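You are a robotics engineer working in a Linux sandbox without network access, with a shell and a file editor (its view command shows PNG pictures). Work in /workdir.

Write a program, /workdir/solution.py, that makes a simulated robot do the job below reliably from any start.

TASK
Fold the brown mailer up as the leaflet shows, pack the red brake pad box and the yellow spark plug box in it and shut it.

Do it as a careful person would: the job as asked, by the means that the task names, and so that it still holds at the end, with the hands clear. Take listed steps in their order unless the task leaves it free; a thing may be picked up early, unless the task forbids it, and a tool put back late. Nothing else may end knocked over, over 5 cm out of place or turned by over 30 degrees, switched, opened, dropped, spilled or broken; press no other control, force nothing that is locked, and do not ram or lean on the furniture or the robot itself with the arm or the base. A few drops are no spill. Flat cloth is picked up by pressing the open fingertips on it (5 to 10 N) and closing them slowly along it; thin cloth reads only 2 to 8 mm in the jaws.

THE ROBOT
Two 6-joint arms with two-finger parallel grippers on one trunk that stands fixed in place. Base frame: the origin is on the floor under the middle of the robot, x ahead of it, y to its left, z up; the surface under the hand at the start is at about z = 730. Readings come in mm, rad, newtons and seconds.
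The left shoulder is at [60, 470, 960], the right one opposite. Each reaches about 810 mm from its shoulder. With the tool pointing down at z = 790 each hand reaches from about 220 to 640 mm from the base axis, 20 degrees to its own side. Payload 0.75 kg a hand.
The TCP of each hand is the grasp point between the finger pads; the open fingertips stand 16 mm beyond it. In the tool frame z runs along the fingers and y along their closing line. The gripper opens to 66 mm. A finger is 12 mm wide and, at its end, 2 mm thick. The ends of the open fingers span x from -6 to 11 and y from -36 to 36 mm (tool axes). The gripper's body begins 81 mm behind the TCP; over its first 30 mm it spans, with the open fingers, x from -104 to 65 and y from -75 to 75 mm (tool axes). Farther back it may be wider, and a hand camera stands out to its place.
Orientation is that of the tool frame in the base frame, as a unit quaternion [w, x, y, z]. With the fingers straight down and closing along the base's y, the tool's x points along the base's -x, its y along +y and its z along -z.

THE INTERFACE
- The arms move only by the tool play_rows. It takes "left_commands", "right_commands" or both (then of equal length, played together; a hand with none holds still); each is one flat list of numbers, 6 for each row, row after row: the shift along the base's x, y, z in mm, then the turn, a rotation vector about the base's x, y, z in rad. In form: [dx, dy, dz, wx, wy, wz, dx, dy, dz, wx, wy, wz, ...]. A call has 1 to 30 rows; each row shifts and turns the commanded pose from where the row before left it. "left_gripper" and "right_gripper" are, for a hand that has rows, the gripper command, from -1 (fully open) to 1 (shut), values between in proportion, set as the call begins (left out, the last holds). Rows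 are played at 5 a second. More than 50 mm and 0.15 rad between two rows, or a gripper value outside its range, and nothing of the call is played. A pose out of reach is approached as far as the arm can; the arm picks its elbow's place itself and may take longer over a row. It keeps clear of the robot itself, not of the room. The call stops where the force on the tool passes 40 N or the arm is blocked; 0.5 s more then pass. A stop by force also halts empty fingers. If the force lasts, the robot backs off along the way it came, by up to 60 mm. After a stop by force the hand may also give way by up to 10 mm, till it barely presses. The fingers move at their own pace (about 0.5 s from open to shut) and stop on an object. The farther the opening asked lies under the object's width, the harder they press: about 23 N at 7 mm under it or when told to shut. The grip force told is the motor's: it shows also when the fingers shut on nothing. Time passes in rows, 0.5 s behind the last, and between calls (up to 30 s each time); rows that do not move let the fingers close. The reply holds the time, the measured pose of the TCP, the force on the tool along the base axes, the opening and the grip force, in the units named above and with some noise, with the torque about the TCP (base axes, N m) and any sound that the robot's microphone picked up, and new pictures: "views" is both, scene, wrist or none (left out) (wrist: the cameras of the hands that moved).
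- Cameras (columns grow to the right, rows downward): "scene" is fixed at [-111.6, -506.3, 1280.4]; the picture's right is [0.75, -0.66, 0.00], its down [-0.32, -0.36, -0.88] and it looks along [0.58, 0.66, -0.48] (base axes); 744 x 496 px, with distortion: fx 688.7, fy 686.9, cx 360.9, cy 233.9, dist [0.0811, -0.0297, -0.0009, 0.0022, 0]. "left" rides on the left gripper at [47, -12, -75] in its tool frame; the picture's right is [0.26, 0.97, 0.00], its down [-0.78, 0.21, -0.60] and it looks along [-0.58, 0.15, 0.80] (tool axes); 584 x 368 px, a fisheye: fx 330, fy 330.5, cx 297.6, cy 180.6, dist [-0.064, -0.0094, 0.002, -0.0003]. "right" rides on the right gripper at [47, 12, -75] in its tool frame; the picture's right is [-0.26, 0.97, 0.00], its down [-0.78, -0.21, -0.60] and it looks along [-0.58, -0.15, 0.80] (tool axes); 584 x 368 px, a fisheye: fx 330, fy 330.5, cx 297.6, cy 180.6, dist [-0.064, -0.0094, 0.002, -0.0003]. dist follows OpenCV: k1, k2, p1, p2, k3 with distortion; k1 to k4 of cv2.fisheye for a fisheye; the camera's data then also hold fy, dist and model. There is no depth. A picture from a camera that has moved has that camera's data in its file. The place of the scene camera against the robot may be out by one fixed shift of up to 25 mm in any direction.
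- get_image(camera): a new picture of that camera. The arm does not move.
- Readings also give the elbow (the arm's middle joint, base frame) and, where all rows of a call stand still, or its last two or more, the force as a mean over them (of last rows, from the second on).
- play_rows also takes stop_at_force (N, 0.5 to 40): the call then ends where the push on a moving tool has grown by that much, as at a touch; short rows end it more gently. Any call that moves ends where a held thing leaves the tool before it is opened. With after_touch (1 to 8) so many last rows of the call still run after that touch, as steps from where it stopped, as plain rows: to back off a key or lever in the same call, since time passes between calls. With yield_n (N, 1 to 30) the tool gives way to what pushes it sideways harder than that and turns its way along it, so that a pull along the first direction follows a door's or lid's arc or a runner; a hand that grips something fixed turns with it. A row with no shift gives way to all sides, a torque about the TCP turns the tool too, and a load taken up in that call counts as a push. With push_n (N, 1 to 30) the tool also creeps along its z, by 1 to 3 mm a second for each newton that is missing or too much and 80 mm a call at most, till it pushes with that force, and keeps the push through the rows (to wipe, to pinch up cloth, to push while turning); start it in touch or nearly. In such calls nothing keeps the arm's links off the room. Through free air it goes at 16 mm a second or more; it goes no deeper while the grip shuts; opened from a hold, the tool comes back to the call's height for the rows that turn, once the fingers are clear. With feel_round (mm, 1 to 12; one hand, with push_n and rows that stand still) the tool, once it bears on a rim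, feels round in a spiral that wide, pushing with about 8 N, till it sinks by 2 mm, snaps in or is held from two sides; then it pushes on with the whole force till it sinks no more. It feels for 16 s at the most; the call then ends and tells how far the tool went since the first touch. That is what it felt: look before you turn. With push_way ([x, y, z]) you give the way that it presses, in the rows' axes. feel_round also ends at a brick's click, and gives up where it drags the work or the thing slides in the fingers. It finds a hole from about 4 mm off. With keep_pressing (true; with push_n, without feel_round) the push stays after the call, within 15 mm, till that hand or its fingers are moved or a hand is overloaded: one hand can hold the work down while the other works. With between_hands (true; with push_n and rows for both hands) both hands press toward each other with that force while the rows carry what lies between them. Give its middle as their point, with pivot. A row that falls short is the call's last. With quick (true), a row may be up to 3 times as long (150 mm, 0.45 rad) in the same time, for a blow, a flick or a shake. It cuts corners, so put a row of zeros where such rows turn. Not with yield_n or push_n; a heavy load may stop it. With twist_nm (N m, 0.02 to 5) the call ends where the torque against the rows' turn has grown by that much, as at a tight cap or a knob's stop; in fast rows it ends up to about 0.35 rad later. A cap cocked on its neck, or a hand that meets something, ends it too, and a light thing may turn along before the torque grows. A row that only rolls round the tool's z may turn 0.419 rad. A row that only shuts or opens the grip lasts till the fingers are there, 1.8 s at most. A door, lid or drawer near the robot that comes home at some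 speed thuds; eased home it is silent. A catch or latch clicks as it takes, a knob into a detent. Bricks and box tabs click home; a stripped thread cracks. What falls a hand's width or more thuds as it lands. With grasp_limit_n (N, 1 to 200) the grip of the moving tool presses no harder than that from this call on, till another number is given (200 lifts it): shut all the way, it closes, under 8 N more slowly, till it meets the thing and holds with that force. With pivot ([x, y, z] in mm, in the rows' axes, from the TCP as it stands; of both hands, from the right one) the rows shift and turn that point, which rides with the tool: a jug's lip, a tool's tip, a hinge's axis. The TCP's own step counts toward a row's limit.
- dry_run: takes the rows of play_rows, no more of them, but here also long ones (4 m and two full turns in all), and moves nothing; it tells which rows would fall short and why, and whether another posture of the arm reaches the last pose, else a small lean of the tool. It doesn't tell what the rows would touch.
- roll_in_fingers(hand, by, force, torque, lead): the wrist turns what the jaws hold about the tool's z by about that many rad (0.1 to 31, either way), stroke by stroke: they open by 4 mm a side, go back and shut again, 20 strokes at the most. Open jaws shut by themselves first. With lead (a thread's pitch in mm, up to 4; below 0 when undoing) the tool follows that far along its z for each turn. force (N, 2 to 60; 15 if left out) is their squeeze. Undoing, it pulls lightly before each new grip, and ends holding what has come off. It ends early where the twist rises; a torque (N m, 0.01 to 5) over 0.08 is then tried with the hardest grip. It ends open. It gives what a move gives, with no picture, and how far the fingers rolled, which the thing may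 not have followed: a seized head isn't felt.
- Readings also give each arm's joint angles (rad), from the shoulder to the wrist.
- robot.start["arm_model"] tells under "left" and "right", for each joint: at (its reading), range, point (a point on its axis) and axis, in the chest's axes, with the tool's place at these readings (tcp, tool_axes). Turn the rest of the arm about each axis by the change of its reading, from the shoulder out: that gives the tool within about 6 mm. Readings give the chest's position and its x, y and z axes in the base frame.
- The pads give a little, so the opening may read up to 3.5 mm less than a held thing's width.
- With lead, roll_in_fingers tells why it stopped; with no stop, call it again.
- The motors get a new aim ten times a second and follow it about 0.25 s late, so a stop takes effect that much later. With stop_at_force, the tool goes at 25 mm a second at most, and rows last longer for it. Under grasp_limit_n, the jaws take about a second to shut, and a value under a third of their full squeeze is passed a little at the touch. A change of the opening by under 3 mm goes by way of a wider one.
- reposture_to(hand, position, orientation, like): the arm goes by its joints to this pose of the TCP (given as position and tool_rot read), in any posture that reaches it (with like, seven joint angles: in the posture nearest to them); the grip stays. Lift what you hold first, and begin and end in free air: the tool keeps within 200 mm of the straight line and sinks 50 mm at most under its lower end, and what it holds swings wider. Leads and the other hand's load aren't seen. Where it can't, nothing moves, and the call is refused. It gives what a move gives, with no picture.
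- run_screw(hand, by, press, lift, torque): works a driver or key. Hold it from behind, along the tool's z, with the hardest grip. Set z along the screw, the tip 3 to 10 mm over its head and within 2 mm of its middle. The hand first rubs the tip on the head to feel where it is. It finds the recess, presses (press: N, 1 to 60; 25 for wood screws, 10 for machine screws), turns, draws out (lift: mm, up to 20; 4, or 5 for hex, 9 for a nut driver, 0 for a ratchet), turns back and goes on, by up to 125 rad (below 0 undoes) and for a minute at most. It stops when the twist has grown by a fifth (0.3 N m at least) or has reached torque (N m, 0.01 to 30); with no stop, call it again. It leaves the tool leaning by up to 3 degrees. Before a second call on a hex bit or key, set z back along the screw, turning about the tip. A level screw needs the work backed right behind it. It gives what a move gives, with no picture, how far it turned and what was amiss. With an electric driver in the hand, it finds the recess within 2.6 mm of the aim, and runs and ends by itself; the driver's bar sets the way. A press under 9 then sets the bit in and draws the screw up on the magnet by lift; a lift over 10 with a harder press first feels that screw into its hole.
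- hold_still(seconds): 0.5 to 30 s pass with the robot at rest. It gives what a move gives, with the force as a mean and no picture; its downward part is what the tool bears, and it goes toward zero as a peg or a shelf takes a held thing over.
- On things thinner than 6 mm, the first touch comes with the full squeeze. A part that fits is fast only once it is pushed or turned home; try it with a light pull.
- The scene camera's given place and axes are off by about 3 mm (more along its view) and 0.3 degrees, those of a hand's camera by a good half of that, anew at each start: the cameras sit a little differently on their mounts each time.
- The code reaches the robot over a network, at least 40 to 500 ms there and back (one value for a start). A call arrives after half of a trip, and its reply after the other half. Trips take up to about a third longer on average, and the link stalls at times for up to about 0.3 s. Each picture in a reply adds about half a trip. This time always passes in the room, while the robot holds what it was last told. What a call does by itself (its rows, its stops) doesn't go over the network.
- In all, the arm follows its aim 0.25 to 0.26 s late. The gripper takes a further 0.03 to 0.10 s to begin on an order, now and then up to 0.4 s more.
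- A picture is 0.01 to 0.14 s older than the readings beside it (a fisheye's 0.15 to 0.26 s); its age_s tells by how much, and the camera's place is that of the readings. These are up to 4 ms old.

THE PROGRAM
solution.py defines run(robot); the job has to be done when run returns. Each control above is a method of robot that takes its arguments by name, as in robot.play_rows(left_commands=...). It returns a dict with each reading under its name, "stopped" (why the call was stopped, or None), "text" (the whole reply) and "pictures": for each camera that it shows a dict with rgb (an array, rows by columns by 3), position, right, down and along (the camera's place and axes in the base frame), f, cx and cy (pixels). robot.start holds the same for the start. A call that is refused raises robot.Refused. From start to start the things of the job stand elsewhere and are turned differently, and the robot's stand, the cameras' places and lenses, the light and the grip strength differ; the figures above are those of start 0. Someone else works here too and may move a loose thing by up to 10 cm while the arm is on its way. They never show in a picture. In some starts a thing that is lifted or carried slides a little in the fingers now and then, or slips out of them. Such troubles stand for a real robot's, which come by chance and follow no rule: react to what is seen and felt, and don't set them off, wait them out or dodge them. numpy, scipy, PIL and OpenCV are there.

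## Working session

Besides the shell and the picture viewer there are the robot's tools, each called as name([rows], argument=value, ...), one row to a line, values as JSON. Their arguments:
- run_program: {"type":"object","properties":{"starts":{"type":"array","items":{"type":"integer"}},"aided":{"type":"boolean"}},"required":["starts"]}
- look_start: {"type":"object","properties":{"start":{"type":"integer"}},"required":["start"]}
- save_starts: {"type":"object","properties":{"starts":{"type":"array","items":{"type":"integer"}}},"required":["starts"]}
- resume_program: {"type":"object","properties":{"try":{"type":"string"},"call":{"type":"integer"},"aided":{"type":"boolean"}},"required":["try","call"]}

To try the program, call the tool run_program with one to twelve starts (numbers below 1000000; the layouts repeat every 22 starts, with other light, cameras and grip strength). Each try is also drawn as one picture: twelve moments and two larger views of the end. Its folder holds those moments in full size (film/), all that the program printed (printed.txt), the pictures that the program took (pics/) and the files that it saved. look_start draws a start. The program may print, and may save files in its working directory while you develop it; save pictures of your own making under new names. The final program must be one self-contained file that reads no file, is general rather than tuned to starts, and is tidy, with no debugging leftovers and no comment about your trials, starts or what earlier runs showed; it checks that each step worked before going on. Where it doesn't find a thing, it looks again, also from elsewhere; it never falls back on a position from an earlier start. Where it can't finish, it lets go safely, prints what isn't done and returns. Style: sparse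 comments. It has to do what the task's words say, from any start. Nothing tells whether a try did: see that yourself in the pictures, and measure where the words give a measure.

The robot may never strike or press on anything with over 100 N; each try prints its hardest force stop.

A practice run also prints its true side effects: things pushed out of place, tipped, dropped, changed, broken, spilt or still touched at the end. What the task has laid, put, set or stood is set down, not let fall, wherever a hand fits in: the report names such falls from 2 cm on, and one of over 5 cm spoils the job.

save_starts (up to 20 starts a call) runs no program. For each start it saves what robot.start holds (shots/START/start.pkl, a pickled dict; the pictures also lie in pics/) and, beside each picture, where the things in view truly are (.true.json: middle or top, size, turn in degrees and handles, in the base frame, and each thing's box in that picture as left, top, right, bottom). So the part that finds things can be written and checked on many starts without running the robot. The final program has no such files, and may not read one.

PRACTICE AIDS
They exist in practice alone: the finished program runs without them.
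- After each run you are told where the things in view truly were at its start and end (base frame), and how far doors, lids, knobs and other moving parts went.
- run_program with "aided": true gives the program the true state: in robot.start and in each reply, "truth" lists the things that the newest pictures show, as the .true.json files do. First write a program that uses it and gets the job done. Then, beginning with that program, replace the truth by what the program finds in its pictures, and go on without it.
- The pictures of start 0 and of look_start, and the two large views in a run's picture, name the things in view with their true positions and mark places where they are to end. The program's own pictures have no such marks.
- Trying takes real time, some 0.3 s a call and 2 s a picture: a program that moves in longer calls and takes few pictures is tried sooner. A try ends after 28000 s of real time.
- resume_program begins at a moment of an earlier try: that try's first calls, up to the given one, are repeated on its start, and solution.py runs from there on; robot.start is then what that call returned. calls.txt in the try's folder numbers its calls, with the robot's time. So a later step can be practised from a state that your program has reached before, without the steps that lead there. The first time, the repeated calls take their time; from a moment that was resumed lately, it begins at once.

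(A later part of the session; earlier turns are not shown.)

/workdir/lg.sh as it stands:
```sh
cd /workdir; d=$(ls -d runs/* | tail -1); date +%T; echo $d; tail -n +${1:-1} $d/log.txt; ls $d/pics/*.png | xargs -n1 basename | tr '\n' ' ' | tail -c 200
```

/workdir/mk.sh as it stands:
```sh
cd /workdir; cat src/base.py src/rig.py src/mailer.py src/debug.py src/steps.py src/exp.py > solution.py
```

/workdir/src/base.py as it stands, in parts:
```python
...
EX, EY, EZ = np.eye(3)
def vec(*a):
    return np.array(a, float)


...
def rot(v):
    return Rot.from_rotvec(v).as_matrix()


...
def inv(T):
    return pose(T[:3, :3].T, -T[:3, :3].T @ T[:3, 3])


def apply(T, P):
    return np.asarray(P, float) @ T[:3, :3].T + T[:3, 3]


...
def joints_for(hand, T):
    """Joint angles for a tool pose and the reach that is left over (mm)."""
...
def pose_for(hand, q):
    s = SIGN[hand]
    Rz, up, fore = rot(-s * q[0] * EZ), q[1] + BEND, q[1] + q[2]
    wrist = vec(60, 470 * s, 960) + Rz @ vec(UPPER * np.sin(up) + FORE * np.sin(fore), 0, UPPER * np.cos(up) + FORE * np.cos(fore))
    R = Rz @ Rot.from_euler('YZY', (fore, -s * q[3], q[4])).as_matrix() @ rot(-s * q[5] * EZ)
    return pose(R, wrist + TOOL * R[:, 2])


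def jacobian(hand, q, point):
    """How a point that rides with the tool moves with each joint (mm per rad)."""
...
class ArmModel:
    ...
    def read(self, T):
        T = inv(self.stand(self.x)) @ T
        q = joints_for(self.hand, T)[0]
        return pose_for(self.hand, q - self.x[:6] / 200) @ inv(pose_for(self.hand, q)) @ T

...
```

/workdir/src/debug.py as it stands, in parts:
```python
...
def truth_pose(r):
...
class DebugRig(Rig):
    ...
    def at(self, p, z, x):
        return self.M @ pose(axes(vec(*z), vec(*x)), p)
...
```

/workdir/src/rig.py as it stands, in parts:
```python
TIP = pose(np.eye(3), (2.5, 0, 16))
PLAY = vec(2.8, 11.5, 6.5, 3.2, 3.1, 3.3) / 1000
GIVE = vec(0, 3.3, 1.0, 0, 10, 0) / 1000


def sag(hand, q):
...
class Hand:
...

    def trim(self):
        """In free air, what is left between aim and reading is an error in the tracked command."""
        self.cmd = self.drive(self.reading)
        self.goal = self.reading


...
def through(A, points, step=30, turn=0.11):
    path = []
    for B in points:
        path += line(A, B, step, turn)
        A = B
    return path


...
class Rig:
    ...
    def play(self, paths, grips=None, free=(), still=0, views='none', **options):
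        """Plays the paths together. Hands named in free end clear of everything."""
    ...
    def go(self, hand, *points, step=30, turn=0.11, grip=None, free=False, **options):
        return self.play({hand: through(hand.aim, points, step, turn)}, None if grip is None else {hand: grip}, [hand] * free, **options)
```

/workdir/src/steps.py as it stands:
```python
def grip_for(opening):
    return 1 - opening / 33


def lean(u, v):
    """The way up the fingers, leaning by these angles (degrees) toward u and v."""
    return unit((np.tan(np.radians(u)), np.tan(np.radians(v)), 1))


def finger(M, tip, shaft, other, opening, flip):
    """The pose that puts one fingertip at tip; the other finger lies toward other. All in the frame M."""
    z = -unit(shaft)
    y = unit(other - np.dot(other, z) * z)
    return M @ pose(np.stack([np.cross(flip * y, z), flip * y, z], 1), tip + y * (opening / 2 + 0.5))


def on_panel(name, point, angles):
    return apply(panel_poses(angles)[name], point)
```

```bash
cd /workdir && cat src/mailer.py src/debug.py src/steps.py src/exp.py
```

```text
TABLE, CARD = 730, 3.0
WALL_U, EAR_V, SIDE_V, TOP_V, INNER_V, LID_U, WING_V, TUCK_U = 51.5, 90, 93.4, 151.5, 158, 109.5, 81.3, 209.1


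def mirrored(half):
    return half + [(u, -v) for u, v in half[::-1]]


def make_panels():
    """name: (parent, point on the crease, way from the crease across the panel, outline in the flat blank)."""
    ear = [(54, 90), (54, 133), (58, 137), (92, 137), (107, 111), (107.5, 90)]
    panels = {
        'floor': (None, None, None, mirrored([(-WALL_U, SIDE_V), (WALL_U, SIDE_V)])),
        'front': ('floor', (-WALL_U, 0), (-1, 0), mirrored([(-100, 3), (-103, 8), (-LID_U, 10), (-LID_U, EAR_V), (-WALL_U, EAR_V)])),
        'back': ('floor', (WALL_U, 0), (1, 0), mirrored([(WALL_U, EAR_V), (LID_U, EAR_V)])),
        'lid': ('back', (LID_U, 0), (1, 0), mirrored([(LID_U, 82.5), (TUCK_U, 82.5)])),
        'tuck': ('lid', (TUCK_U, 0), (1, 0), mirrored([(TUCK_U, 77.5), (244, 77.5), (253, 75), (259.5, 68.5), (262, 59.5)]))}
    for side, s in SIGN.items():
        for name, parent, v, outline in (
                ('front ear', 'front', EAR_V, [(-u, v) for u, v in ear[::-1]]),
                ('back ear', 'back', EAR_V, ear),
                ('outer', 'floor', SIDE_V, [(-52, SIDE_V), (-52, TOP_V), (52, TOP_V), (52, SIDE_V)]),
                ('top', side + ' outer', TOP_V, [(-49, TOP_V), (-48.5, INNER_V), (48.5, INNER_V), (49, TOP_V)]),
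                ('inner', side + ' top', INNER_V, [(-48.5, INNER_V), (-46, 214.5), (-9, 214.5), (-8, 217.5), (8, 217.5), (9, 214.5), (46, 214.5), (48.5, INNER_V)]),
                ('wing', 'lid', WING_V, [(112, WING_V), (112, 88), (116, 99), (124, 110), (138, 122), (155, 131.5), (185.5, 131.5), (203.4, WING_V)])):
            panels[side + ' ' + name] = (parent, (0, s * v), (0, s), [(a, s * b) for a, b in outline[::s]])
    return panels


PANELS = make_panels()
CREASES = list(PANELS)[1:]


def panel_poses(angles):
    """Takes points of the flat blank to the floor's frame, for crease angles in degrees."""
    poses = {'floor': np.eye(4)}
    for name in CREASES:
        parent, point, way, _ = PANELS[name]
        R, p = rot(np.radians(angles.get(name, 0)) * vec(way[1], -way[0], 0)), vec(*point, CARD / 2)
        poses[name] = poses[parent] @ pose(R, p - R @ p)
    return poses


import pickle, json, os, sys, copy
np.set_printoptions(precision=1, suppress=True, linewidth=200)
LOG = open('log.txt', 'w')
def say(*a): print(*a, file=LOG, flush=True)
SHORT = {'front wall':'F','back wall':'B','left front ear':'lfe','right front ear':'rfe','left back ear':'lbe','right back ear':'rbe','left outer wall':'lo','right outer wall':'ro','left wall top':'lt','right wall top':'rt','left inner wall':'li','right inner wall':'ri','lid':'lid','left lid wing':'lw','right lid wing':'rw','tuck flap':'tuck'}
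def truth_dict(r):
    return {SHORT[t['name'][13:]]: t['now'] for t in r.get('truth', []) if 'now' in t and t['name'][13:] in SHORT}
def truth_pose(r):
    T = {t['name']: t for t in r.get('truth', [])}
    if 'brown mailer' not in T: return None
    m = T['brown mailer']; A, B = [(0, 0)], [m['centre'][:2]]
    PP = panel_poses({LONG[k]: v for k, v in truth_dict(r).items()})
    for k, t in T.items():
        n = LONG.get(SHORT.get(k[13:]))
        if n and all(p == 'floor' or 'brown mailer ' + FULL[p] in T for p in chain(n)):
            A.append(apply(PP[n], (*PIVOT[n], 1.5))[:2]); B.append(t['pivot'][:2])
    from scipy.optimize import least_squares
    a0 = np.radians(m['yaw'] + 90); A, B = np.array(A), np.array(B)
    def res(x): return np.r_[np.ravel(A @ rot(EZ * x[2])[:2, :2].T + x[:2] - B), (x[2] - a0) * 57]
    x = least_squares(res, [*m['centre'][:2], a0], loss='soft_l1').x
    return pose(rot(EZ * x[2]), (*x[:2], 730))
LONG = dict(F='front', B='back', lid='lid', tuck='tuck', **{s[0] + k: s + ' ' + v for s in HANDS for k, v in dict(fe='front ear', be='back ear', o='outer', t='top', i='inner', w='wing').items()})
FULL = {LONG[v]: k for k, v in SHORT.items()}
def chain(n): return [] if n == 'floor' else [PANELS[n][0]] + chain(PANELS[n][0])
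PIVOT = {n: PANELS[n][1] for n in CREASES}
for s_ in HANDS:
    PIVOT[s_ + ' front ear'] = (-80.7, 90 * SIGN[s_]); PIVOT[s_ + ' back ear'] = (80.7, 90 * SIGN[s_]); PIVOT[s_ + ' wing'] = (158, WING_V * SIGN[s_])
def truth_line(r):
    out = ['M%d,%d,%d %d t%d' % (*t['centre'], t['yaw'], t['tilt']) for t in r.get('truth', []) if t['name'] == 'brown mailer']
    return ' '.join(out + ['%s=%.0f' % kv for kv in sorted(truth_dict(r).items()) if abs(kv[1]) > .9])
class DebugRig(Rig):
    def __init__(self, robot, s=None, state=None):
        super().__init__(robot)
        self.log, self.tag, self.M = [robot.start], '', truth_pose(robot.start)
        if state:
            r = pickle.load(open('/workdir/runs/%s/log.pkl' % state[0], 'rb'))[state[1]]
            self.log = [None] * state[1] + [r]
            for h in self.hands:
                h.__dict__.update({k: v for k, v in r['hands'][h.name].items() if k != 'x'}); h.model.x = r['hands'][h.name]['x']
            self.M = r['M']
        elif s is not None:
            X = pickle.load(open('/workdir/tmp/cal_%d.pkl' % s, 'rb'))
            for h in self.hands: h.model.x = X[h.name]; h.aim = h.now
        for h in self.hands:
            if not hasattr(h, 'sent'): h.sent = h.reading
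        inner = Hand.row
        def row(h, G):
            r = inner(h, G); h.sent = pose(rot(r[3:]) @ h.sent[:3, :3], h.sent[:3, 3] + r[:3]); return r
        Hand.row = row
    def noted(self, paths):
        r = dict(self.reply); self.log.append(r)
        r['hands'] = {h.name: dict({k: copy.deepcopy(v) for k, v in h.__dict__.items() if k != 'model'}, x=h.model.x.copy()) for h in self.hands}
        r['M'] = self.M
        Mi = inv(self.M)
        s = ' | '.join('%s %s d%s F%s o%.1f g%.0f' % (h.name[0], (Mi @ h.aim)[:3, 3].round().astype(int), (Mi @ h.now)[:3, 3] - (Mi @ h.aim)[:3, 3], (h.force @ self.M[:3, :3]).round().astype(int), h.opening, r[h.name + '_gripper_force']) for h in paths)
        extra = [(k[:5] + ':' + str(r[k]))[:110] for k in r if 'reach' in k or 'sound' in k or 'hear' in k]
        say(len(self.log) - 1, self.tag, ' '.join(s.split()), (r['stopped'] or '')[:75], *extra, truth_line(r))
    def sync(self, views=None):
        if views: self.play({self.left: [self.left.aim]}, views=views)
        M = truth_pose(self.reply)
        if M is not None: self.M = M
    def at(self, p, z, x):
        return self.M @ pose(axes(vec(*z), vec(*x)), p)
    def save(self):
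        pickle.dump(self.log, open('log.pkl', 'wb'))
def run(robot):
    rig = DebugRig(robot, START, STATE)
    try: job(rig)
    finally: rig.save()


def grip_for(opening):
    return 1 - opening / 33


def lean(u, v):
    """The way up the fingers, leaning by these angles (degrees) toward u and v."""
    return unit((np.tan(np.radians(u)), np.tan(np.radians(v)), 1))


def finger(M, tip, shaft, other, opening, flip):
    """The pose that puts one fingertip at tip; the other finger lies toward other. All in the frame M."""
    z = -unit(shaft)
    y = unit(other - np.dot(other, z) * z)
    return M @ pose(np.stack([np.cross(flip * y, z), flip * y, z], 1), tip + y * (opening / 2 + 0.5))


def on_panel(name, point, angles):
    return apply(panel_poses(angles)[name], point)


START, STATE = 4, None
def job(rig):
    L, R = rig.hands
    rig.tag = 'hold'
    hold = lambda z: rig.at(vec(-30, -50, z), (0, 0, -1), (1, 0, 0))
    W = lambda p, t=50, o=40, roll=0: finger(rig.M, vec(*p), lean(0, t), rot(-lean(0, t) * np.radians(roll)) @ -EY, o, -1)
    rig.play({R: through(R.aim, [hold(150), hold(30)]), L: through(L.aim, [W((170, 150, 100)), W((170, 142, 25))])}, {R: grip_for(60), L: grip_for(40)}, free=[L, R])
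    rig.play({R: through(R.aim, [hold(9)], 8), L: through(L.aim, [W((170, 140, 6))], 8)}, free=[L, R], views='both')
    rig.play({R: through(R.aim, [hold(-3)], 3), L: through(L.aim, [W((170, 138, 0.5))], 3)}, still=1)
    rig.sync()
    rig.tag = 'butt'
    rig.go(L, W((170, 119, 0.5)), step=4)
    rig.tag = 'crack'
    path = [W(on_panel('left wing', (170, 131.5, 0.5), {'back': 22 * s, 'lid': 10 * s, 'left wing': 12 * s}) + vec(0, -12.5, 0)) for s in np.linspace(0, 1, 13)]
    rig.go(L, *path[:4])
    rig.go(L, *path[4:], views='both')
    rig.go(L, *path[:3:-2], moved(path[4], rig.M[:3, 1] * 24), step=10, free=True)
    rig.sync()
    rig.tag = 'under'
    rig.go(L, W((160, 142, 1.5), 55), W((160, 120, 1.5), 55), step=5)
    def A(th, v):
        return W(on_panel('back', (152, v, -3), {'back': th}), 55, 40, np.clip(th - 15, 0, 90))
    rig.go(L, A(10, 115), A(20, 105), A(30, 95), step=10)
    rig.go(L, *[A(t, 92) for t in (40, 50, 60)], step=15)
    rig.go(L, *[A(t, 92) for t in (70, 80, 90, 95)], step=15, views='both')
    rig.go(L, *[A(t, 92) for t in (80, 65, 50, 40)], A(35, 160), step=20, free=True, views='both')
```

View /workdir/start0/pics/000_scene.png

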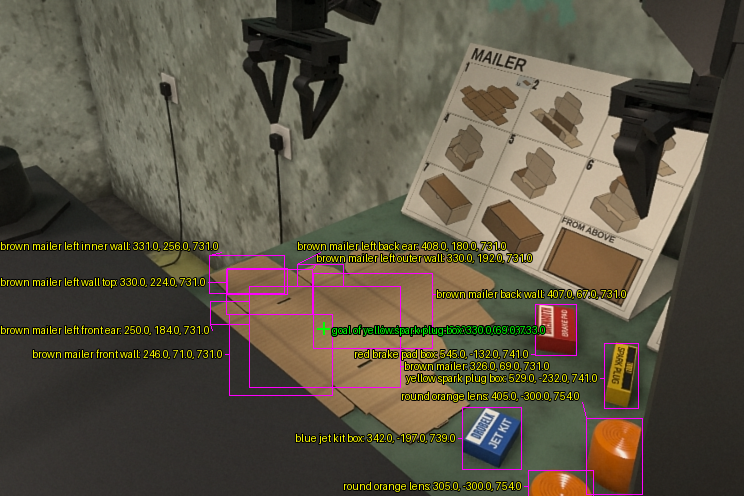

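```bash
cd /workdir && cat tmp/chk.py && cat tmp/flat.py && cat tmp/cal2.py && cat dev.py mont.py && cat src/exp_cal.py && ls runs
```

```text
import sys; sys.path.insert(0,'/workdir')
for f in ('base','rig','mailer'): exec(open('/workdir/src/%s.py'%f).read())
from dev import truth
from scipy.spatial import cKDTree, ConvexHull
np.set_printoptions(precision=0,suppress=True,linewidth=200)
def boxpts(x,y,z): return np.array([(a,b,c) for a in x for b in y for c in z],float)
def parts(hand,o):
    s=SIGN[hand]; P={}
    for k in(1,-1):
        P['f%+d'%k]=np.vstack([boxpts((-2,7),(k*o/2,k*(o/2+2)),(16,)),boxpts((-23,21),(k*(o/2+2),k*(o/2+23)),(-35,)),boxpts((-29,25),(k*(o/2+3),k*(o/2+23)),(-50,-75))])
    P['rail']=boxpts((-38,28),(-75,75),(-75,-105)); P['eye']=boxpts((28,65),(-12*s-17,-12*s+17),(-72,-100))
    P['d405']=boxpts((-120,-60),(-23,23),(-95,-140)); P['mount']=boxpts((-60,-30),(-23,23),(-105,-140)); P['motor']=boxpts((-32,32),(-36,36),(-105,-235))
    return {k:v-vec(2.5,0,16) for k,v in P.items()}
_c={}
def cloud(hand,o):
    key=(hand,round(o))
    if key not in _c:
        out={}; rng=np.random.default_rng(0)
        for k,v in parts(hand,round(o)).items():
            h=ConvexHull(v); pts=[v]
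            for t in h.simplices:
                a,b,c=v[t]; n=int(max(np.linalg.norm(b-a),np.linalg.norm(c-a),np.linalg.norm(c-b))/5)+1
                pts+= [np.array([a+(b-a)*i/n+(c-a)*j/n for i in range(n+1) for j in range(n+1-i)])]
            out[k]=(np.unique(np.vstack(pts).round(0),axis=0),h.equations)
        _c[key]=out
    return _c[key]
def panel_cloud(name):
    poly=np.array(PANELS[name][3],np.float32); lo,hi=poly.min(0),poly.max(0)
    g=[(u,v,1.5) for u in np.arange(lo[0],hi[0]+.1,3) for v in np.arange(lo[1],hi[1]+.1,3) if cv2.pointPolygonTest(poly,(float(u),float(v)),False)>=0]
    for a,b in zip(poly,np.roll(poly,1,0)): g+=[(*(a+(b-a)*t),1.5) for t in np.linspace(0,1,int(np.linalg.norm(b-a)/3)+2)]
    return np.array(g)
PC={n:panel_cloud(n) for n in PANELS}
def sdist(P,cl):
    pts,eq=cl; d=(P@eq[:,:3].T+eq[:,3]).max(1); return d.min()
def check(M,angles,hands,near=8,tag=''):
    """hands: {name:(T world, opening)}"""
    out=[]; PP=panel_poses(angles)
    for h,(T,o) in hands.items():
        q,spare=joints_for(h,T@inv(TIP)); cl=cloud(h,o); s='%s reach%d'%(h[0],spare)
        lim=np.minimum(q-LIMITS[:,0],LIMITS[:,1]-q)
        s+=' q4,5,6=%.1f,%.1f,%.1f'%tuple(q[3:])
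        if lim.min()<.15: s+=' LIMIT%d'%(lim.argmin()+1)
        for k,c in cl.items():
            W=apply(T,c[0]); ko=np.maximum(W[:,0]-179,W[:,2]-838).min()
            if ko<near+4: s+=' base:%s%d'%(k,ko)
            z=W[:,2].min()-730
            if k[0]!='f' and z<25: s+=' table:%s%d'%(k,z)
            for n in PANELS:
                d=sdist(apply(inv(T)@M@PP[n],PC[n]),c)-1.5
                if d<(near if k[0]!='f' else 1): s+=' %s/%s=%d'%(k,n.replace(' ','_'),d)
        out.append(s)
    if len(hands)==2:
        (Tl,ol),(Tr,orr)=hands['left'],hands['right']; best=(1e9,)
        for k,c in cloud('left',ol).items():
            for k2,c2 in cloud('right',orr).items():
                d=max(sdist(apply(inv(Tr)@Tl,c[0]),c2),sdist(apply(inv(Tl)@Tr,c2[0]),c)); best=min(best,(d,k,k2))
        if best[0]<40: out.append('hands %d %s/%s'%best)
    print(tag,' | '.join(out))
def frame(x,y,yaw): return pose(rot(EZ*np.radians(yaw)),(x,y,730))
def layout(s):
    m=truth(s)['brown mailer']; return frame(*m['centre'][:2],m['yaw']+90)
def tool(p,shaft,x): return pose(axes(-vec(*shaft),vec(*x)),p)
import sys,pickle; sys.path.insert(0,'/workdir')
exec(open('/workdir/src/base.py').read())
from dev import projc,camRt,truth
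from scipy.optimize import least_squares
from scipy.ndimage import map_coordinates
np.set_printoptions(precision=2,suppress=True,linewidth=200)
half=[(-109.5,10),(-109.5,90),(-107.5,90.5),(-107,111),(-92,137),(-58,137),(-54,133),(-54,96),None,(-52,96),(-52,151.5),(-49,151.6),(-48.5,158),(-46,214.5),(-9,214.5),None,(9,214.5),(46,214.5),(48.5,158),(49,151.6),(52,151.5),(52,96),None,(54,96),(54,133),(58,137),(92,137),(107,111),(107.5,90.5),None,(112,88),(116,99),(124,110),(138,122),(155,131.5),(185.5,131.5),(203,82.5),(209,82.5),(209.1,77.5),(244,77.5),(253,75),(259.5,68.5),(262,59.5),(262,0)]
def samples(step=5):
    P=[];N=[];I=[]
    for s in(1,-1):
        for i,(a,b) in enumerate(zip(half,half[1:])):
            if a is None or b is None: continue
            a=vec(*a);b=vec(*b);L=np.linalg.norm(b-a)
            if L<8: continue
            n=max(1,int(L/step)); d=(b-a)/L
            for k in range(n):
                p=a+d*(2+(L-4)*(k+.5)/n)
                P.append([p[0],p[1]*s,2.8]);N.append([-d[1],d[0]*s,0]);I.append(i)
    return np.array(P),np.array(N),np.array(I)
P,N,I=samples()
def feat(rgb):
    f=cv2.GaussianBlur(rgb.astype(np.float32),(0,0),.7)
    return f
def fit(c,C,ranges=(30,15,8,4,4),dbg=None):
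    f=feat(c['rgb']); br=f[...,0]-f[...,1]; lum=f.sum(2)/3
    ratio=br/(lum+20)
    for R_ in ranges:
        Ci=inv(C); Q=apply(Ci,P); p=projc(c,Q); t=projc(c,apply(Ci,P+np.cross(EZ,N)))-p
        n=np.stack([t[:,1],-t[:,0]],1); n/=np.linalg.norm(n,axis=1)[:,None]
        n*=np.sign(((projc(c,apply(Ci,P+N))-p)*n).sum(1))[:,None]
        s=np.arange(-R_-5,R_+5.1,.5)
        X=p[:,None]+s[None,:,None]*n[:,None]
        g=lambda im:map_coordinates(im,[X[...,1],X[...,0]],order=1,cval=np.nan)
        b=g(br); r=g(ratio); l=g(lum)
        d=(b[:,8:-12]-b[:,12:-8]); ok=(r[:,2:-18]>.12)&(r[:,20:]<-.05)&(l[:,20:]>35)
        d=np.where(ok&np.isfinite(d),d,0); k=d.argmax(1).clip(1,d.shape[1]-2); ar=np.arange(len(k))
        a0,a1,a2=d[ar,k-1],d[ar,k],d[ar,k+1]
        good=(a1>8)&(a0>0)&(a2>0)&(Q[:,2]>20)
        off=s[10:-10][k]+.5*.5*(a0-a2)/np.minimum(a0-2*a1+a2,-1e-6)
        e=p+off[:,None]*n
        if good.sum()<20: return None
        def res(x):
            return ((projc(c,apply(inv(C@pose(rot(x[3:]/200),x[:3])),P[good]))-e[good])*n[good]).sum(1)
        o=least_squares(res,np.zeros(6),loss='cauchy',f_scale=max(.5,R_/6))
        C=C@pose(rot(o.x[3:]/200),o.x[:3])
    mm=np.abs(((projc(c,apply(inv(C),P+N))-projc(c,apply(inv(C),P)))*n).sum(1))
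    if dbg is not None:
        im=cv2.resize(c['rgb'][:,:,::-1],None,fx=2,fy=2)
        for q,gd in zip(projc(c,apply(inv(C),P)),good): cv2.circle(im,tuple((q*2+.5).astype(int)),1,(0,255,0) if gd else (0,0,255),-1)
        dbg.append(im)
    return C,good,o.fun,-o.fun/mm[good]
def mailerT(s):
    m=truth(s)['brown mailer']; return pose(rot(EZ*np.radians(m['yaw']+90)),(*m['centre'][:2],730))
if __name__=='__main__':
    import collections
    E=collections.defaultdict(list); out=[]; dbg=[]
    for s in(0,4):
        L=pickle.load(open(f'runs/005_start{s}/log.pkl','rb')); M=mailerT(s)
        for r in L[1:]:
            for h,c in r['pictures'].items():
                C0=inv(M)@pose(*camRt(c)); o=fit(c,C0,dbg=dbg)
                if o is None: continue
                C,good,res,mm=o
                T=read_pose(r,h); Tt=M@C@inv(M@C0)@T
                out.append((s,h,T,Tt,good.sum(),np.median(abs(res)),r[h+'_joint angles'],r[h+'_contact_force'],r[h+'_wrist_torque']))
                if np.median(abs(res))<.6:
                    for i,x in zip(I[good],mm): E[i].append(x)
                if s==0: print(s,h,good.sum(),'%.2f'%np.median(abs(res)),Tt[:3,3]-T[:3,3],np.degrees(rotvec(Tt[:3,:3]@T[:3,:3].T)),np.degrees(rotvec(T[:3,:3].T@Tt[:3,:3])))
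    for i in sorted(E): print(half[i],half[i+1],len(E[i]),'%.2f'%np.median(E[i]))
    pickle.dump(out,open('tmp/cal.pkl','wb'))
    cv2.imwrite('tmp/a.png',np.vstack([np.hstack(dbg[i:i+2]) for i in(0,30)])[::1,::1])
import sys,pickle; sys.path.insert(0,'/workdir')
exec(open('/workdir/tmp/flat.py').read().split("if __name__")[0])
D=pickle.load(open('tmp/cal.pkl','rb'))
for s in(0,4):
  L=pickle.load(open(f'runs/005_start{s}/log.pkl','rb')); X={}
  for h in HANDS:
    mount=inv(read_pose(L[0],h))@pose(*camRt(L[0]['pictures'][h]))
    d=[x for x in D if x[0]==s and x[1]==h and x[5]<.5]
    A=ArmModel(h)
    def res(x): return np.r_[np.ravel([untwist(inv(o[3])@A.camera(o[2],o[2]@mount,x)@inv(mount)) for o in d])/.5,x/A.PRIOR]
    o=least_squares(res,A.x,loss='soft_l1'); print(s,h,o.x,o.fun[:-18].reshape(-1,6).std(0)*.5); X[h]=o.x
    A.x=o.x; print(untwist(inv(A.read(A.true(d[0][2])))@d[0][2]), mount[:3,3])
  pickle.dump(X,open(f'tmp/cal_{s}.pkl','wb'))
import numpy as np, cv2, json, pickle, glob, os
from scipy.spatial.transform import Rotation as Rot
def loadpic(path):
    c=json.load(open(path+'.json')); c['rgb']=cv2.imread(path+'.png')[:,:,::-1].copy(); return c
def camRt(c):
    R=np.array([c['right'],c['down'],c['along']],float).T
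    u,_,vt=np.linalg.svd(R); return u@vt,np.array(c['position'],float)
def projc(c,Q):
    Q=np.asarray(Q,float); d=c['dist']
    if c['model']=='fisheye':
        r=np.hypot(Q[...,0],Q[...,1])+1e-9; th=np.arctan2(r,Q[...,2]); t2=th*th
        s=th*(1+t2*(d[0]+t2*(d[1]+t2*(d[2]+t2*d[3]))))/r
        x,y=Q[...,0]*s,Q[...,1]*s
    else:
        a,b=Q[...,0]/Q[...,2],Q[...,1]/Q[...,2]; r2=a*a+b*b
        k=1+r2*(d[0]+r2*(d[1]+r2*d[4]))
        x=a*k+2*d[2]*a*b+d[3]*(r2+2*a*a); y=b*k+d[2]*(r2+2*b*b)+2*d[3]*a*b
    return np.stack([c['f']*x+c['cx'],c['fy']*y+c['cy']],-1)
def proj(c,P,Rt=None):
    R,t=Rt or camRt(c); return projc(c,(np.asarray(P,float)-t)@R)
def truth(s):
    T={}
    for c in ['scene','left','right']:
        for t in json.load(open(f'/workdir/shots/{s}/pics/000_{c}.true.json'))['things']: T[t['name']]=t
    return T
def start(s): return pickle.load(open(f'/workdir/shots/{s}/start.pkl','rb'))
def ortho(c,ctr,yaw,z,ur=(-130,280),vr=(-240,240),s=3,Rt=None):
    u=np.arange(ur[1],ur[0],-1/s); v=np.arange(vr[1],vr[0],-1/s)
    V,U=np.meshgrid(v,u); a=np.radians(yaw+90)
    P=np.stack([ctr[0]+U*np.cos(a)-V*np.sin(a),ctr[1]+U*np.sin(a)+V*np.cos(a),np.full_like(U,z)],-1)
    m=proj(c,P,Rt).astype(np.float32)
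    return cv2.remap(c['rgb'],m[...,0],m[...,1],cv2.INTER_CUBIC)[:,:,::-1].copy()
import sys,cv2,glob,numpy as np,os
# mont.py RUN scale cols names...   (hand pictures are turned upright)
d=sorted(glob.glob('/workdir/runs/'+sys.argv[1]+'*'))[-1] if sys.argv[1]!='-' else sorted(glob.glob('/workdir/runs/*'))[-1]
sc=float(sys.argv[2]); cols=int(sys.argv[3]); ims=[]
for n in sys.argv[4:]:
    crop=None
    if ':' in n: n,c=n.split(':'); crop=[int(v) for v in c.split(',')]
    for f in sorted(glob.glob(d+'/pics/'+n+'*.png') or glob.glob(d+'/'+n+'*.png')):
        im=cv2.imread(f)
        if crop: im=im[crop[1]:crop[3],crop[0]:crop[2]]
        W=int(584*sc); im=cv2.resize(im,(W,int(W*im.shape[0]/im.shape[1])),interpolation=cv2.INTER_CUBIC if W>im.shape[1] else cv2.INTER_AREA)
        im=(255*(im/255.)**.8).astype(np.uint8)
        cv2.putText(im,os.path.basename(f)[:-4],(5,15),0,.5,(0,255,255)); ims.append(im)
rows=[]
for i in range(0,len(ims),cols):
    r=ims[i:i+cols]; H=max(x.shape[0] for x in r)
    r=[np.pad(x,((0,H-x.shape[0]),(0,0),(0,0))) for x in r]+[np.zeros((H,W,3),np.uint8)]*(cols-len(r))
    rows.append(np.hstack(r))
cv2.imwrite('/workdir/tmp/a.png',np.vstack(rows))
def run(robot):
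    rig = Rig(robot)
    m = [t for t in robot.start['truth'] if t['name'] == 'brown mailer'][0]
    c = vec(*m['centre'])
    rng = np.random.default_rng(1)
    print(os.getcwd())
    park = {h: pose(axes(-EZ, -EX), (330, 300 * SIGN[h], 1000)) for h in HANDS}
    rig.play({h: rig.line(h, park[h]) for h in HANDS})
    try:
        print(robot.dry_run(left_commands=[300,-300,-100,0,0,0]))
    except Exception as e: print(e)
    for h in HANDS:
        s = SIGN[h]; n = 0
        while n < 26:
            az = -s * rng.uniform(-0.3, 2.0)
            d = vec(np.cos(az), np.sin(az), 0)
            tilt = rng.uniform(-0.6, 0.6)
            z = -EZ * np.cos(tilt) + d * np.sin(tilt)
            R = axes(z, -d)
            R = rot(d * rng.uniform(-.4, .4)) @ R
            hgt = rng.uniform(790, 920)
            look = R @ vec(-0.4, 0.15 * s, 0.9)
            p = c + vec(30, 0, 0) + look / look[2] * (hgt + 60 - 731) - R @ vec(47, 0, -75) + np.r_[rng.uniform(-40, 40, 2), 0]
            T = pose(R, p)
            if not (220 < p[0] < 470 and abs(p[1]) < 300 and p[1] * s > -60 and p[2] > 790): continue
            path = rig.line(h, T)
            if any(joints_for(h, P)[1] < 15 or abs(joints_for(h, P)[0][5]) > 2.8 or not 0.35 < joints_for(h, P)[0][4] < 2.05 for P in path): continue
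            r = rig.play({h: path}, views='wrist'); n += 1
            G = read_pose(r, h)
            print(h, p, G[:3, 3] - p, np.degrees(rotvec(G[:3, :3] @ R.T)), r[h + '_contact_force'], r['stopped'])
        rig.go(h, park[h])
    rig.save()
002_start1
004_start0
005_start0
005_start4
006_start4
007_start4
008_start4
009_start4
010_start4
011_start4
012_start4
013_start4
014_start4
015_start0
016_start0
017_start4
018_start4
019_start4
```

```bash
cd /workdir && cat runs/019_start4/log.txt | cut -c1-230; echo; cat runs/017_start4/log.txt | cut -c1-200 | head -40
```

```text
1 hold r [-30 -50 90] d[0.5 1.6 1.5] F[0 1 3] o60.0 g0 | l [170 129 41] d[-0.2 -1.5 0. ] F[-8 3 4] o40.0 g0  M306,24,731 -98 t0
2 hold r [-30 -50 30] d[0.7 1.3 2.7] F[0 2 4] o60.0 g0 | l [170 129 41] d[-0.1 -1.6 0. ] F[-7 2 4] o40.0 g0  M306,24,731 -98 t0
3 hold r [-30 -50 9] d[ 0.4 0.2 -0.1] F[ 0 -1 3] o60.0 g0 | l [170 127 22] d[ 0.5 -0.3 0.5] F[-9 4 5] o40.0 g0  M306,24,731 -98 t0
4 hold r [-30 -50 -3] d[0.4 2.1 5.8] F[ -4 -14 13] o60.7 g2 | l [170 125 16] d[1.6 1.1 2.2] F[-10 4 8] o39.8 g0  M307,26,731 -98 t0
5 butt l [170 106 16] d[ 7.9 12.3 2.3] F[-9 7 8] o39.8 g0  M308,26,731 -99 t0
6 crack l [169 106 33] d[-2.5 -0.4 -5.3] F[12 -5 -9] o40.0 g0  M308,26,731 -99 t0 lw=1
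7 crack l [152 105 79] d[-0.6 1.5 -5.3] F[12 -4 -7] o40.0 g0  M308,27,731 -99 t0 lw=1
8 crack l [168 130 38] d[-0.9 2.5 -5.3] F[12 -3 -8] o40.0 g0  M308,27,731 -99 t0
9 under l [160 108 18] d[ 0.7 -2.2 5. ] F[-9 3 5] o40.0 g0  M308,27,731 -99 t0
10 under l [135 84 64] d[ 1.2 -0.8 0.6] F[10 -4 -6] o40.0 g0  M308,27,731 -99 t0
11 under l [91 84 98] d[-0.2 -2. 1.2] F[10 -4 -6] o40.0 g0  M308,27,731 -99 t0
12 under l [ 27 90 105] d[ 0.2 -1. 0.7] F[ 9 -3 -6] o40.0 g0  M308,27,731 -99 t0
13 under l [129 149 71] d[ 1.7 -0.4 4.1] F[ 5 -2 -1] o40.0 g0  M308,27,731 -99 t0

1  l [ 75 110 43] d[ 2.8 -1.9 1.1] F[ 1 -1 4] o62.1 g0  M306,24,731 -98 t0
2  l [ 75 110 9] d[-1.6 0.4 -0.9] F[0 0 3] o62.1 g0  M306,24,731 -98 t0
3  l [ 75 110 0] d[ 0.6 -0.4 3.4] F[-9 7 12] o62.3 g1  M306,24,731 -98 t0
4  l [ 75 110 0] d[1.8 1.1 2.9] F[-5 2 15] o54.7 g2  M306,24,731 -98 t0
5  l [ 75 110 -4] d[1.9 1. 7.4] F[-7 6 21] o55.0 g4  M306,24,731 -98 t0
6  l [ 75 110 3] d[ 4.3 -1.5 6.3] F[-5 4 9] o43.9 g0  M307,24,732 -99 t0 lbe=1
7  l [ 75 107 9] d[ 3.9 -1.1 5.6] F[-8 10 7] o43.9 g0  M307,24,732 -99 t0 lbe=1
8  l [ 75 107 49] d[-2.1 0.3 -3.6] F[ 9 -11 -5] o44.2 g0  M306,24,732 -99 t0 lbe=1
9 hold l [ 75 138 47] d[1.9 1.5 1.3] F[ 1 -1 2] o40.2 g0  M306,24,732 -99 t0 lbe=1
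10 hold r [ 75 -10 10] d[0.4 1.9 5.3] F[2 2 2] o0.0 g26  M306,24,732 -99 t0 lbe=1
11 hold r [ 75 -10 -2] d[1.9 1.3 4.8] F[ -6 -12 10] o0.0 g26  M307,26,732 -99 t0 lbe=1
12 under l [ 75 132 23] d[-1.8 -1.2 0.6] F[-7 3 6] o40.2 g0  M308,27,732 -99 t0 lbe=1
13 under l [ 75 132 17] d[ 2.1 -0.1 1.9] F[-5 3 6] o40.0 g0  M308,27,732 -99 t0 lbe=1
14 under l [ 75 114 18] d[ 8.8 13.1 1.8] F[-11 14 13] o40.0 g0  M309,27,732 -99 t0 lbe=1
15 to45 l [75 97 54] d[ 0.1 -0.2 -2.5] F[-1 1 -6] o66.0 g0  M310,27,732 -100 t0 lbe=1
16 to45 l [ 75 126 31] d[ 2.7 0.2 -0.3] F[2 0 2] o66.0 g0  M310,27,732 -100 t0
17 to45 l [ 75 126 31] d[ 1.4 0.8 -1.1] F[ 1 -1 3] o65.8 g0  M310,28,732 -100 t0
18 to45 l [ 75 106 31] d[ 5.9 11.9 -0.8] F[-9 11 10] o66.0 g0  M311,27,732 -100 t0
19 to60 l [75 90 60] d[12.4 18. -1.7] F[-3 10 0] o66.0 g0  M314,27,732 -102 t0 lbe=36
20 to60 l [ 75 126 31] d[ 3.4 -1.2 -1. ] F[ 0 -1 3] o66.0 g0  M313,27,732 -102 t0 lbe=11
21 to60 l [ 75 126 31] d[ 2.7 -0.5 -1.1] F[ 2 -1 4] o65.5 g0  M313,27,732 -102 t0 lbe=11
22 to60 l [ 75 106 31] d[-1.7 -2.9 -0.4] F[-6 2 4] o66.0 g0  M313,28,732 -102 t0 lbe=13
23 to90 l [75 72 65] d[ 1.4 1.8 -3.6] F[-7 4 3] o66.0 g0  M313,28,732 -102 t0 lbe=88
24 to90 l [ 75 126 31] d[ 3.4 0.4 -0.8] F[ 2 -2 2] o66.0 g0  M313,28,732 -102 t0 lbe=44
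25 to90 l [ 75 126 31] d[ 2.6 0.7 -1. ] F[2 0 2] o65.8 g0  M313,28,732 -102 t0 lbe=44
26 to90 l [ 75 106 31] d[ 0.4 -2.9 0. ] F[-7 3 5] o66.0 g0  M314,28,732 -102 t0 lbe=44
27 to120 l [75 54 61] d[5.9 6.6 0.3] F[-9 10 6] o65.8 g0  M314,28,732 -102 t0 lbe=111
28 to120 l [ 75 126 31] d[ 3.9 -0.7 -0.7] F[0 0 1] o66.0 g0  M314,28,731 -102 t0 lbe=58
29 to120 l [ 75 126 31] d[ 3.3 -0.6 -1.2] F[1 0 4] o65.8 g0  M314,28,731 -102 t0 lbe=58
30 to120 l [ 75 106 31] d[10.2 12. -0.9] F[-5 6 5] o66.0 g0  M314,28,732 -102 t0 lbe=58
31 to150 l [75 40 49] d[13.1 11.9 0.1] F[-7 10 6] o65.3 g0  M315,28,732 -102 t0 lbe=139
32 to150 l [ 75 126 31] d[ 2.8 -0.3 0. ] F[ 1 -1 4] o66.0 g0  M315,28,732 -102 t0 lbe=72
33 to150 l [ 75 126 31] d[ 1.2 -0. -1.2] F[0 0 3] o65.8 g0  M315,28,731 -102 t0 lbe=72
34 to150 l [ 78 119 30] d[0. 0. 0.] F[ 1 -2 0] o65.8 g0 stopped in row 1 (left hand): the force on the tool passed its limit at 40  M315,28,732 -102 t0 lbe=72
```

```bash
cd /workdir && python3 - <<'E'
s=open('src/rig.py').read()
s=s.replace("""GIVE = vec(0, 3.3, 1.0, 0, 10, 0) / 1000
""","""GIVE = vec(0, 3.3, 1.0, 0, 10, 0) / 1000
STIFF = vec(43, 265, 227, 10, 37, 10.4) * 1000
""")
s=s.replace("""    def trim(self):""","""    def pressing(self, G, force):
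        \"\"\"The aim that makes the soft joints press with this force when the tips stand at G.\"\"\"
        q = joints_for(self.name, self.model.read(G @ inv(TIP)))[0]
        T = pose_for(self.name, q)
        give = jacobian(self.name, q, (T @ TIP)[:3, 3]).T @ force / STIFF
        return G @ inv(T @ TIP) @ pose_for(self.name, q + give) @ TIP

    def trim(self):""")
open('src/rig.py','w').write(s)
s=open('src/debug.py').read()
s=s.replace("""'%s %s d%s F%s o%.1f g%.0f' % (h.name[0], (Mi @ h.aim)[:3, 3].round().astype(int), (Mi @ h.now)[:3, 3] - (Mi @ h.aim)[:3, 3], (h.force""",
"""'%s %s d%s F%s o%.0f g%.0f' % (h.name[0], self.tip(h, Mi), ((Mi @ h.now)[:3, 3] - (Mi @ h.aim)[:3, 3]).round().astype(int), (h.force""")
s=s.replace("""    def sync(""","""    def tip(self, h, Mi):
        k = getattr(h, 'watch', 0)
        return apply(Mi @ h.now, (0, k * (h.opening / 2 + .5), 0))
    def sync(""")
s=s.replace("""        r = dict(self.reply); self.log.append(r)
""","""        r = dict(self.reply); self.log.append(r)
        Mt = truth_pose(r)
""").replace("        Mi = inv(self.M)\n","        Mi = inv(self.M if Mt is None else Mt)\n")
open('src/debug.py','w').write(s)
E
cat > src/exp.py <<'E'


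START, STATE = 4, None
def job(rig):
    L, R = rig.hands
    rig.tag = 'hold'
    L.watch = 1
    hold = lambda z, f=0: R.pressing(rig.at(vec(-30, -50, z), (0, 0, -1), (1, 0, 0)), -f * EZ)
    def W(p, t=50, o=40, roll=0, f=(0, 0, 0)):
        return L.pressing(finger(rig.M, vec(*p), lean(0, t), rot(-lean(0, t) * np.radians(roll)) @ -EY, o, -1), rig.M[:3, :3] @ f)
    rig.play({R: through(R.aim, [hold(150), hold(30)]), L: through(L.aim, [W((170, 150, 100)), W((170, 142, 25))])}, {R: grip_for(60), L: grip_for(40)}, free=[L, R])
    rig.play({R: through(R.aim, [hold(9)], 8), L: through(L.aim, [W((170, 140, 6))], 8)}, free=[L, R], views='both')
    rig.play({R: through(R.aim, [hold(3), hold(3, 10)], 3), L: through(L.aim, [W((170, 138, 1)), W((170, 138, 1), f=(0, 0, -2))], 3)}, still=1)
    rig.sync()
    rig.tag = 'butt'
    rig.go(L, W((170, 131.5, 1), f=(0, -2, -2)), W((170, 131.5, 1), f=(0, -5, -1)), step=4)
    rig.tag = 'crack'
    path = [W(on_panel('left wing', (170, 131.5, 1), {'back': 22 * s, 'lid': 10 * s, 'left wing': 14 * s}), f=(0, -4, 1.0 * s)) for s in np.linspace(0, 1, 13)]
    rig.go(L, *path[:2])
    rig.go(L, *path[2:4])
    rig.go(L, *path[4:7])
    rig.go(L, *path[7:], views='both')
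E
sh mk.sh
```

```text
(no output)
```

run_program(starts=[4], aided=true)

```text
start 4: the program ran to its end; ended at 21 s after 9 calls; force stops 0; side effects: mailer is still touched; picture: runs/020_start4/film.png
truly, at the start (base frame, mm): brown mailer middle [306.0, 24.0, 731.0], turned -98.0 degrees; red brake pad box middle [545.0, -137.0, 741.0], turned 14.0 degrees; brown mailer inside top [310.0, 24.0, 733.0], turned -98.0 degrees; yellow spark plug box middle [524.0, -251.0, 741.0], turned 76.0 degrees; round orange lens middle [405.0, -300.0, 754.0], turned -90.0 degrees; round orange lens middle [305.0, -300.0, 754.0], turned -90.0 degrees; chrome reflector bowl middle [370.0, -385.0, 741.0], turned -90.0 degrees; blue jet kit box middle [324.0, -230.0, 739.0], turned -90.0 degrees; large white bulb middle [280.0, -417.0, 757.0], turned -90.0 degrees; brown mailer left outer wall middle [324.0, 146.0, 731.0], turned to -0.0 degrees (shut 90.0, open 0.0); brown mailer left back ear middle [400.0, 124.0, 731.0], turned to 0.0 degrees (shut 90.0, open 0.0); brown mailer back wall middle [386.0, 13.0, 731.0], turned to -0.0 degrees (shut 90.0, open 0.0); black lamp housing middle [485.0, -435.0, 744.0], turned -90.0 degrees; brown mailer left wall top middle [328.0, 178.0, 731.0], turned to -0.0 degrees (shut 90.0, open 0.0); red reflector button middle [360.0, -457.0, 737.0], turned -90.0 degrees; brown mailer left front ear middle [244.0, 147.0, 731.0], turned to -0.0 degrees (shut 90.0, open 0.0)
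truly, at the end (base frame, mm): brown mailer middle [307.0, 22.0, 731.0], turned -100.0 degrees; red brake pad box middle [545.0, -137.0, 741.0], turned 14.0 degrees; brown mailer inside top [311.0, 22.0, 733.0], turned -100.0 degrees; yellow spark plug box middle [524.0, -251.0, 741.0], turned 76.0 degrees; brown mailer front wall middle [228.0, 36.0, 732.0], turned to 0.1 degrees (shut 90.0, open 0.0); brown mailer right front ear middle [210.0, -75.0, 732.0], turned to 0.1 degrees (shut 90.0, open 0.0); brown mailer right outer wall middle [286.0, -98.0, 732.0], turned to 0.1 degrees (shut 90.0, open 0.0); brown mailer left lid wing middle [482.0, 97.0, 732.0], turned to -0.1 degrees (shut 90.0, open 0.0); brown mailer left back ear middle [404.0, 120.0, 732.0], turned to 0.0 degrees (shut 90.0, open 0.0); brown mailer right wall top middle [281.0, -130.0, 732.0], turned to -0.0 degrees (shut 90.0, open 0.0); brown mailer back wall middle [387.0, 9.0, 732.0], turned to 0.0 degrees (shut 90.0, open 0.0); brown mailer right back ear middle [366.0, -102.0, 732.0], turned to 0.0 degrees (shut 90.0, open 0.0); brown mailer right inner wall middle [276.0, -161.0, 732.0], turned to -0.0 degrees (shut 90.0, open 0.0); brown mailer lid middle [464.0, -5.0, 732.0], turned to -0.0 degrees (shut 90.0, open 0.0); brown mailer left front ear middle [248.0, 147.0, 732.0], turned to 0.0 degrees (shut 90.0, open 0.0); brown mailer left outer wall middle [328.0, 143.0, 732.0], turned to -0.0 degrees (shut 90.0, open 0.0)
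truly, parts that move: brown mailer left outer wall turns from 90 (shut) to 0 (open) degrees: -0 at the start, -0 to -0 on the way, -0 at the end; brown mailer left back ear turns from 90 (shut) to 0 (open) degrees: 0 at the start, 0 to 0 on the way, 0 at the end; brown mailer back wall turns from 90 (shut) to 0 (open) degrees: -0 at the start, -0 to -0 on the way, 0 at the end; brown mailer left wall top turns from 90 (shut) to 0 (open) degrees: -0 at the start, -0 to -0 on the way, -0 at the end; brown mailer left front ear turns from 90 (shut) to 0 (open) degrees: -0 at the start, -0 to -0 on the way, 0 at the end; brown mailer left lid wing turns from 90 (shut) to 0 (open) degrees: 0 at the start, -0.1 to 0 on the way, -0.1 at the end; brown mailer front wall turns from 90 (shut) to 0 (open) degrees: 0 at the start, 0 to 0.1 on the way, 0.1 at the end; brown mailer right front ear turns from 90 (shut) to 0 (open) degrees: -0 at the start, -0 to 0.1 on the way, 0.1 at the end
```

```bash
cd /workdir && sh lg.sh
```

```text
17:45:16
runs/020_start4
1 hold r [-28.7 -48.3 91.4] d[1 2 1] F[0 1 3] o60 g0 | l [170.3 140.3 25.3] d[ 0 -2 0] F[-7 2 4] o40 g0  M306,24,731 -98 t0
2 hold r [-28.9 -48.8 32. ] d[1 1 2] F[0 2 4] o60 g0 | l [170.5 140.2 25.3] d[ 0 -2 0] F[-7 1 4] o40 g0  M306,24,731 -98 t0
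3 hold r [-30.6 -50.9 8.6] d[-1 -1 0] F[ -3 -10 3] o60 g0 | l [170.4 140.3 6.5] d[0 0 1] F[-9 4 5] o40 g0  M306,24,731 -98 t0
4 hold r [-29.4 -48.9 3. ] d[ 4 9 12] F[ 0 0 11] o60 g0 | l [172.3 139.6 2.6] d[ 5 -1 7] F[4 0 9] o39 g0  M306,24,731 -98 t0
5 butt l [153. 103.3 8.3] d[ 0 -3 1] F[-1 1 -3] o40 g0  M307,22,731 -100 t0
6 crack l [155.3 113.3 7.3] d[-1 2 -7] F[12 -5 -9] o40 g0  M307,22,731 -100 t0
7 crack l [154.6 113.5 20.7] d[-1 3 -5] F[11 -4 -9] o40 g0  M307,22,731 -100 t0
8 crack l [150.1 112.3 37.8] d[-2 2 -6] F[12 -4 -8] o40 g0  M307,22,731 -100 t0
9 crack l [136.8 111. 69.5] d[-1 2 -6] F[11 -5 -6] o40 g0  M307,22,731 -100 t0
000_left.png 000_right.png 000_scene.png 004_left.png 004_right.png 004_scene.png 011_left.png 011_scene.png 
```

```bash
cd /workdir && cat > src/exp.py <<'E'


START, STATE = 4, None
def job(rig):
    L, R = rig.hands
    rig.tag = 'hold'
    L.watch = 1
    hold = lambda z, f=0: R.pressing(rig.at(vec(-30, -50, z), (0, 0, -1), (1, 0, 0)), -f * EZ)
    def W(p, t=18, o=40, roll=0, f=(0, 0, 0)):
        return L.pressing(finger(rig.M, vec(*p), lean(0, t), rot(-lean(0, t) * np.radians(roll)) @ -EY, o, -1), rig.M[:3, :3] @ f)
    rig.play({R: through(R.aim, [hold(150), hold(30)]), L: through(L.aim, [W((170, 150, 100)), W((170, 142, 25))])}, {R: grip_for(60), L: grip_for(40)}, free=[L, R])
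    rig.play({R: through(R.aim, [hold(9)], 8), L: through(L.aim, [W((170, 140, 6))], 8)}, free=[L, R], views='both')
    rig.play({R: through(R.aim, [hold(3), hold(3, 10)], 3), L: through(L.aim, [W((170, 138, 1)), W((170, 138, 1), f=(0, 0, -2))], 3)}, still=1)
    rig.sync()
    rig.tag = 'butt'
    rig.go(L, W((170, 131.5, 1), f=(0, -2, -2)), step=4)
    rig.go(L, W((170, 131.5, 1), f=(0, -4, -1)), step=4)
    rig.tag = 'crack'
    path = [W(on_panel('left wing', (170, 131.5, 1), {'back': 22 * s, 'lid': 10 * s, 'left wing': 14 * s}), f=(0, -4, 1.0 * s)) for s in np.linspace(0, 1, 13)]
    rig.go(L, *path[:2])
    rig.go(L, *path[2:4])
    rig.go(L, *path[4:7])
    rig.go(L, *path[7:], views='both')
E
sh mk.sh
```

```text
(no output)
```

run_program(starts=[4], aided=true)

```text
start 4: the program ran to its end; ended at 22 s after 10 calls; force stops 0; side effects: mailer is still touched; picture: runs/021_start4/film.png
truly, at the start (base frame, mm): brown mailer middle [306.0, 24.0, 731.0], turned -98.0 degrees; red brake pad box middle [545.0, -137.0, 741.0], turned 14.0 degrees; brown mailer inside top [310.0, 24.0, 733.0], turned -98.0 degrees; yellow spark plug box middle [524.0, -251.0, 741.0], turned 76.0 degrees; round orange lens middle [405.0, -300.0, 754.0], turned -90.0 degrees; round orange lens middle [305.0, -300.0, 754.0], turned -90.0 degrees; chrome reflector bowl middle [370.0, -385.0, 741.0], turned -90.0 degrees; blue jet kit box middle [324.0, -230.0, 739.0], turned -90.0 degrees; large white bulb middle [280.0, -417.0, 757.0], turned -90.0 degrees; brown mailer left outer wall middle [324.0, 146.0, 731.0], turned to -0.0 degrees (shut 90.0, open 0.0); brown mailer left back ear middle [400.0, 124.0, 731.0], turned to 0.0 degrees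 (shut 90.0, open 0.0); brown mailer back wall middle [386.0, 13.0, 731.0], turned to -0.0 degrees (shut 90.0, open 0.0); black lamp housing middle [485.0, -435.0, 744.0], turned -90.0 degrees; brown mailer left wall top middle [328.0, 178.0, 731.0], turned to -0.0 degrees (shut 90.0, open 0.0); red reflector button middle [360.0, -457.0, 737.0], turned -90.0 degrees; brown mailer left front ear middle [244.0, 147.0, 731.0], turned to -0.0 degrees (shut 90.0, open 0.0)
truly, at the end (base frame, mm): brown mailer middle [314.0, 18.0, 731.0], turned -104.0 degrees; red brake pad box middle [545.0, -150.0, 741.0], turned 17.0 degrees; brown mailer inside top [318.0, 17.0, 733.0], turned -104.0 degrees; yellow spark plug box middle [524.0, -251.0, 741.0], turned 76.0 degrees; brown mailer front wall middle [236.0, 38.0, 732.0], turned to 0.0 degrees (shut 90.0, open 0.0); brown mailer right front ear middle [209.0, -71.0, 732.0], turned to 0.0 degrees (shut 90.0, open 0.0); brown mailer right outer wall middle [283.0, -101.0, 731.0], turned to 0.0 degrees (shut 90.0, open 0.0); brown mailer left lid wing middle [494.0, 78.0, 732.0], turned to -0.1 degrees (shut 90.0, open 0.0); brown mailer left back ear middle [418.0, 107.0, 732.0], turned to 0.0 degrees (shut 90.0, open 0.0); brown mailer right wall top middle [275.0, -132.0, 732.0], turned to -0.0 degrees (shut 90.0, open 0.0); brown mailer back wall middle [392.0, -2.0, 732.0], turned to -0.0 degrees (shut 90.0, open 0.0); brown mailer right back ear middle [363.0, -110.0, 731.0], turned to 0.0 degrees (shut 90.0, open 0.0); brown mailer lid middle [468.0, -22.0, 732.0], turned to 0.0 degrees (shut 90.0, open 0.0); brown mailer right inner wall middle [268.0, -162.0, 732.0], turned to -0.0 degrees (shut 90.0, open 0.0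); brown mailer left outer wall middle [344.0, 137.0, 732.0], turned to -0.0 degrees (shut 90.0, open 0.0); brown mailer left wall top middle [352.0, 168.0, 732.0], turned to -0.0 degrees (shut 90.0, open 0.0)
truly, parts that move: brown mailer left outer wall turns from 90 (shut) to 0 (open) degrees: -0 at the start, -0 to -0 on the way, -0 at the end; brown mailer left back ear turns from 90 (shut) to 0 (open) degrees: 0 at the start, 0 to 0 on the way, 0 at the end; brown mailer back wall turns from 90 (shut) to 0 (open) degrees: -0 at the start, -0 to -0 on the way, -0 at the end; brown mailer left wall top turns from 90 (shut) to 0 (open) degrees: -0 at the start, -0 to -0 on the way, -0 at the end; brown mailer left front ear turns from 90 (shut) to 0 (open) degrees: -0 at the start, -0 to -0 on the way, -0 at the end; brown mailer left lid wing turns from 90 (shut) to 0 (open) degrees: 0 at the start, -0.1 to 0 on the way, -0.1 at the end; brown mailer front wall turns from 90 (shut) to 0 (open) degrees: 0 at the start, 0 to 0 on the way, 0 at the end; brown mailer right front ear turns from 90 (shut) to 0 (open) degrees: -0 at the start, -0 to -0 on the way, 0 at the end
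```

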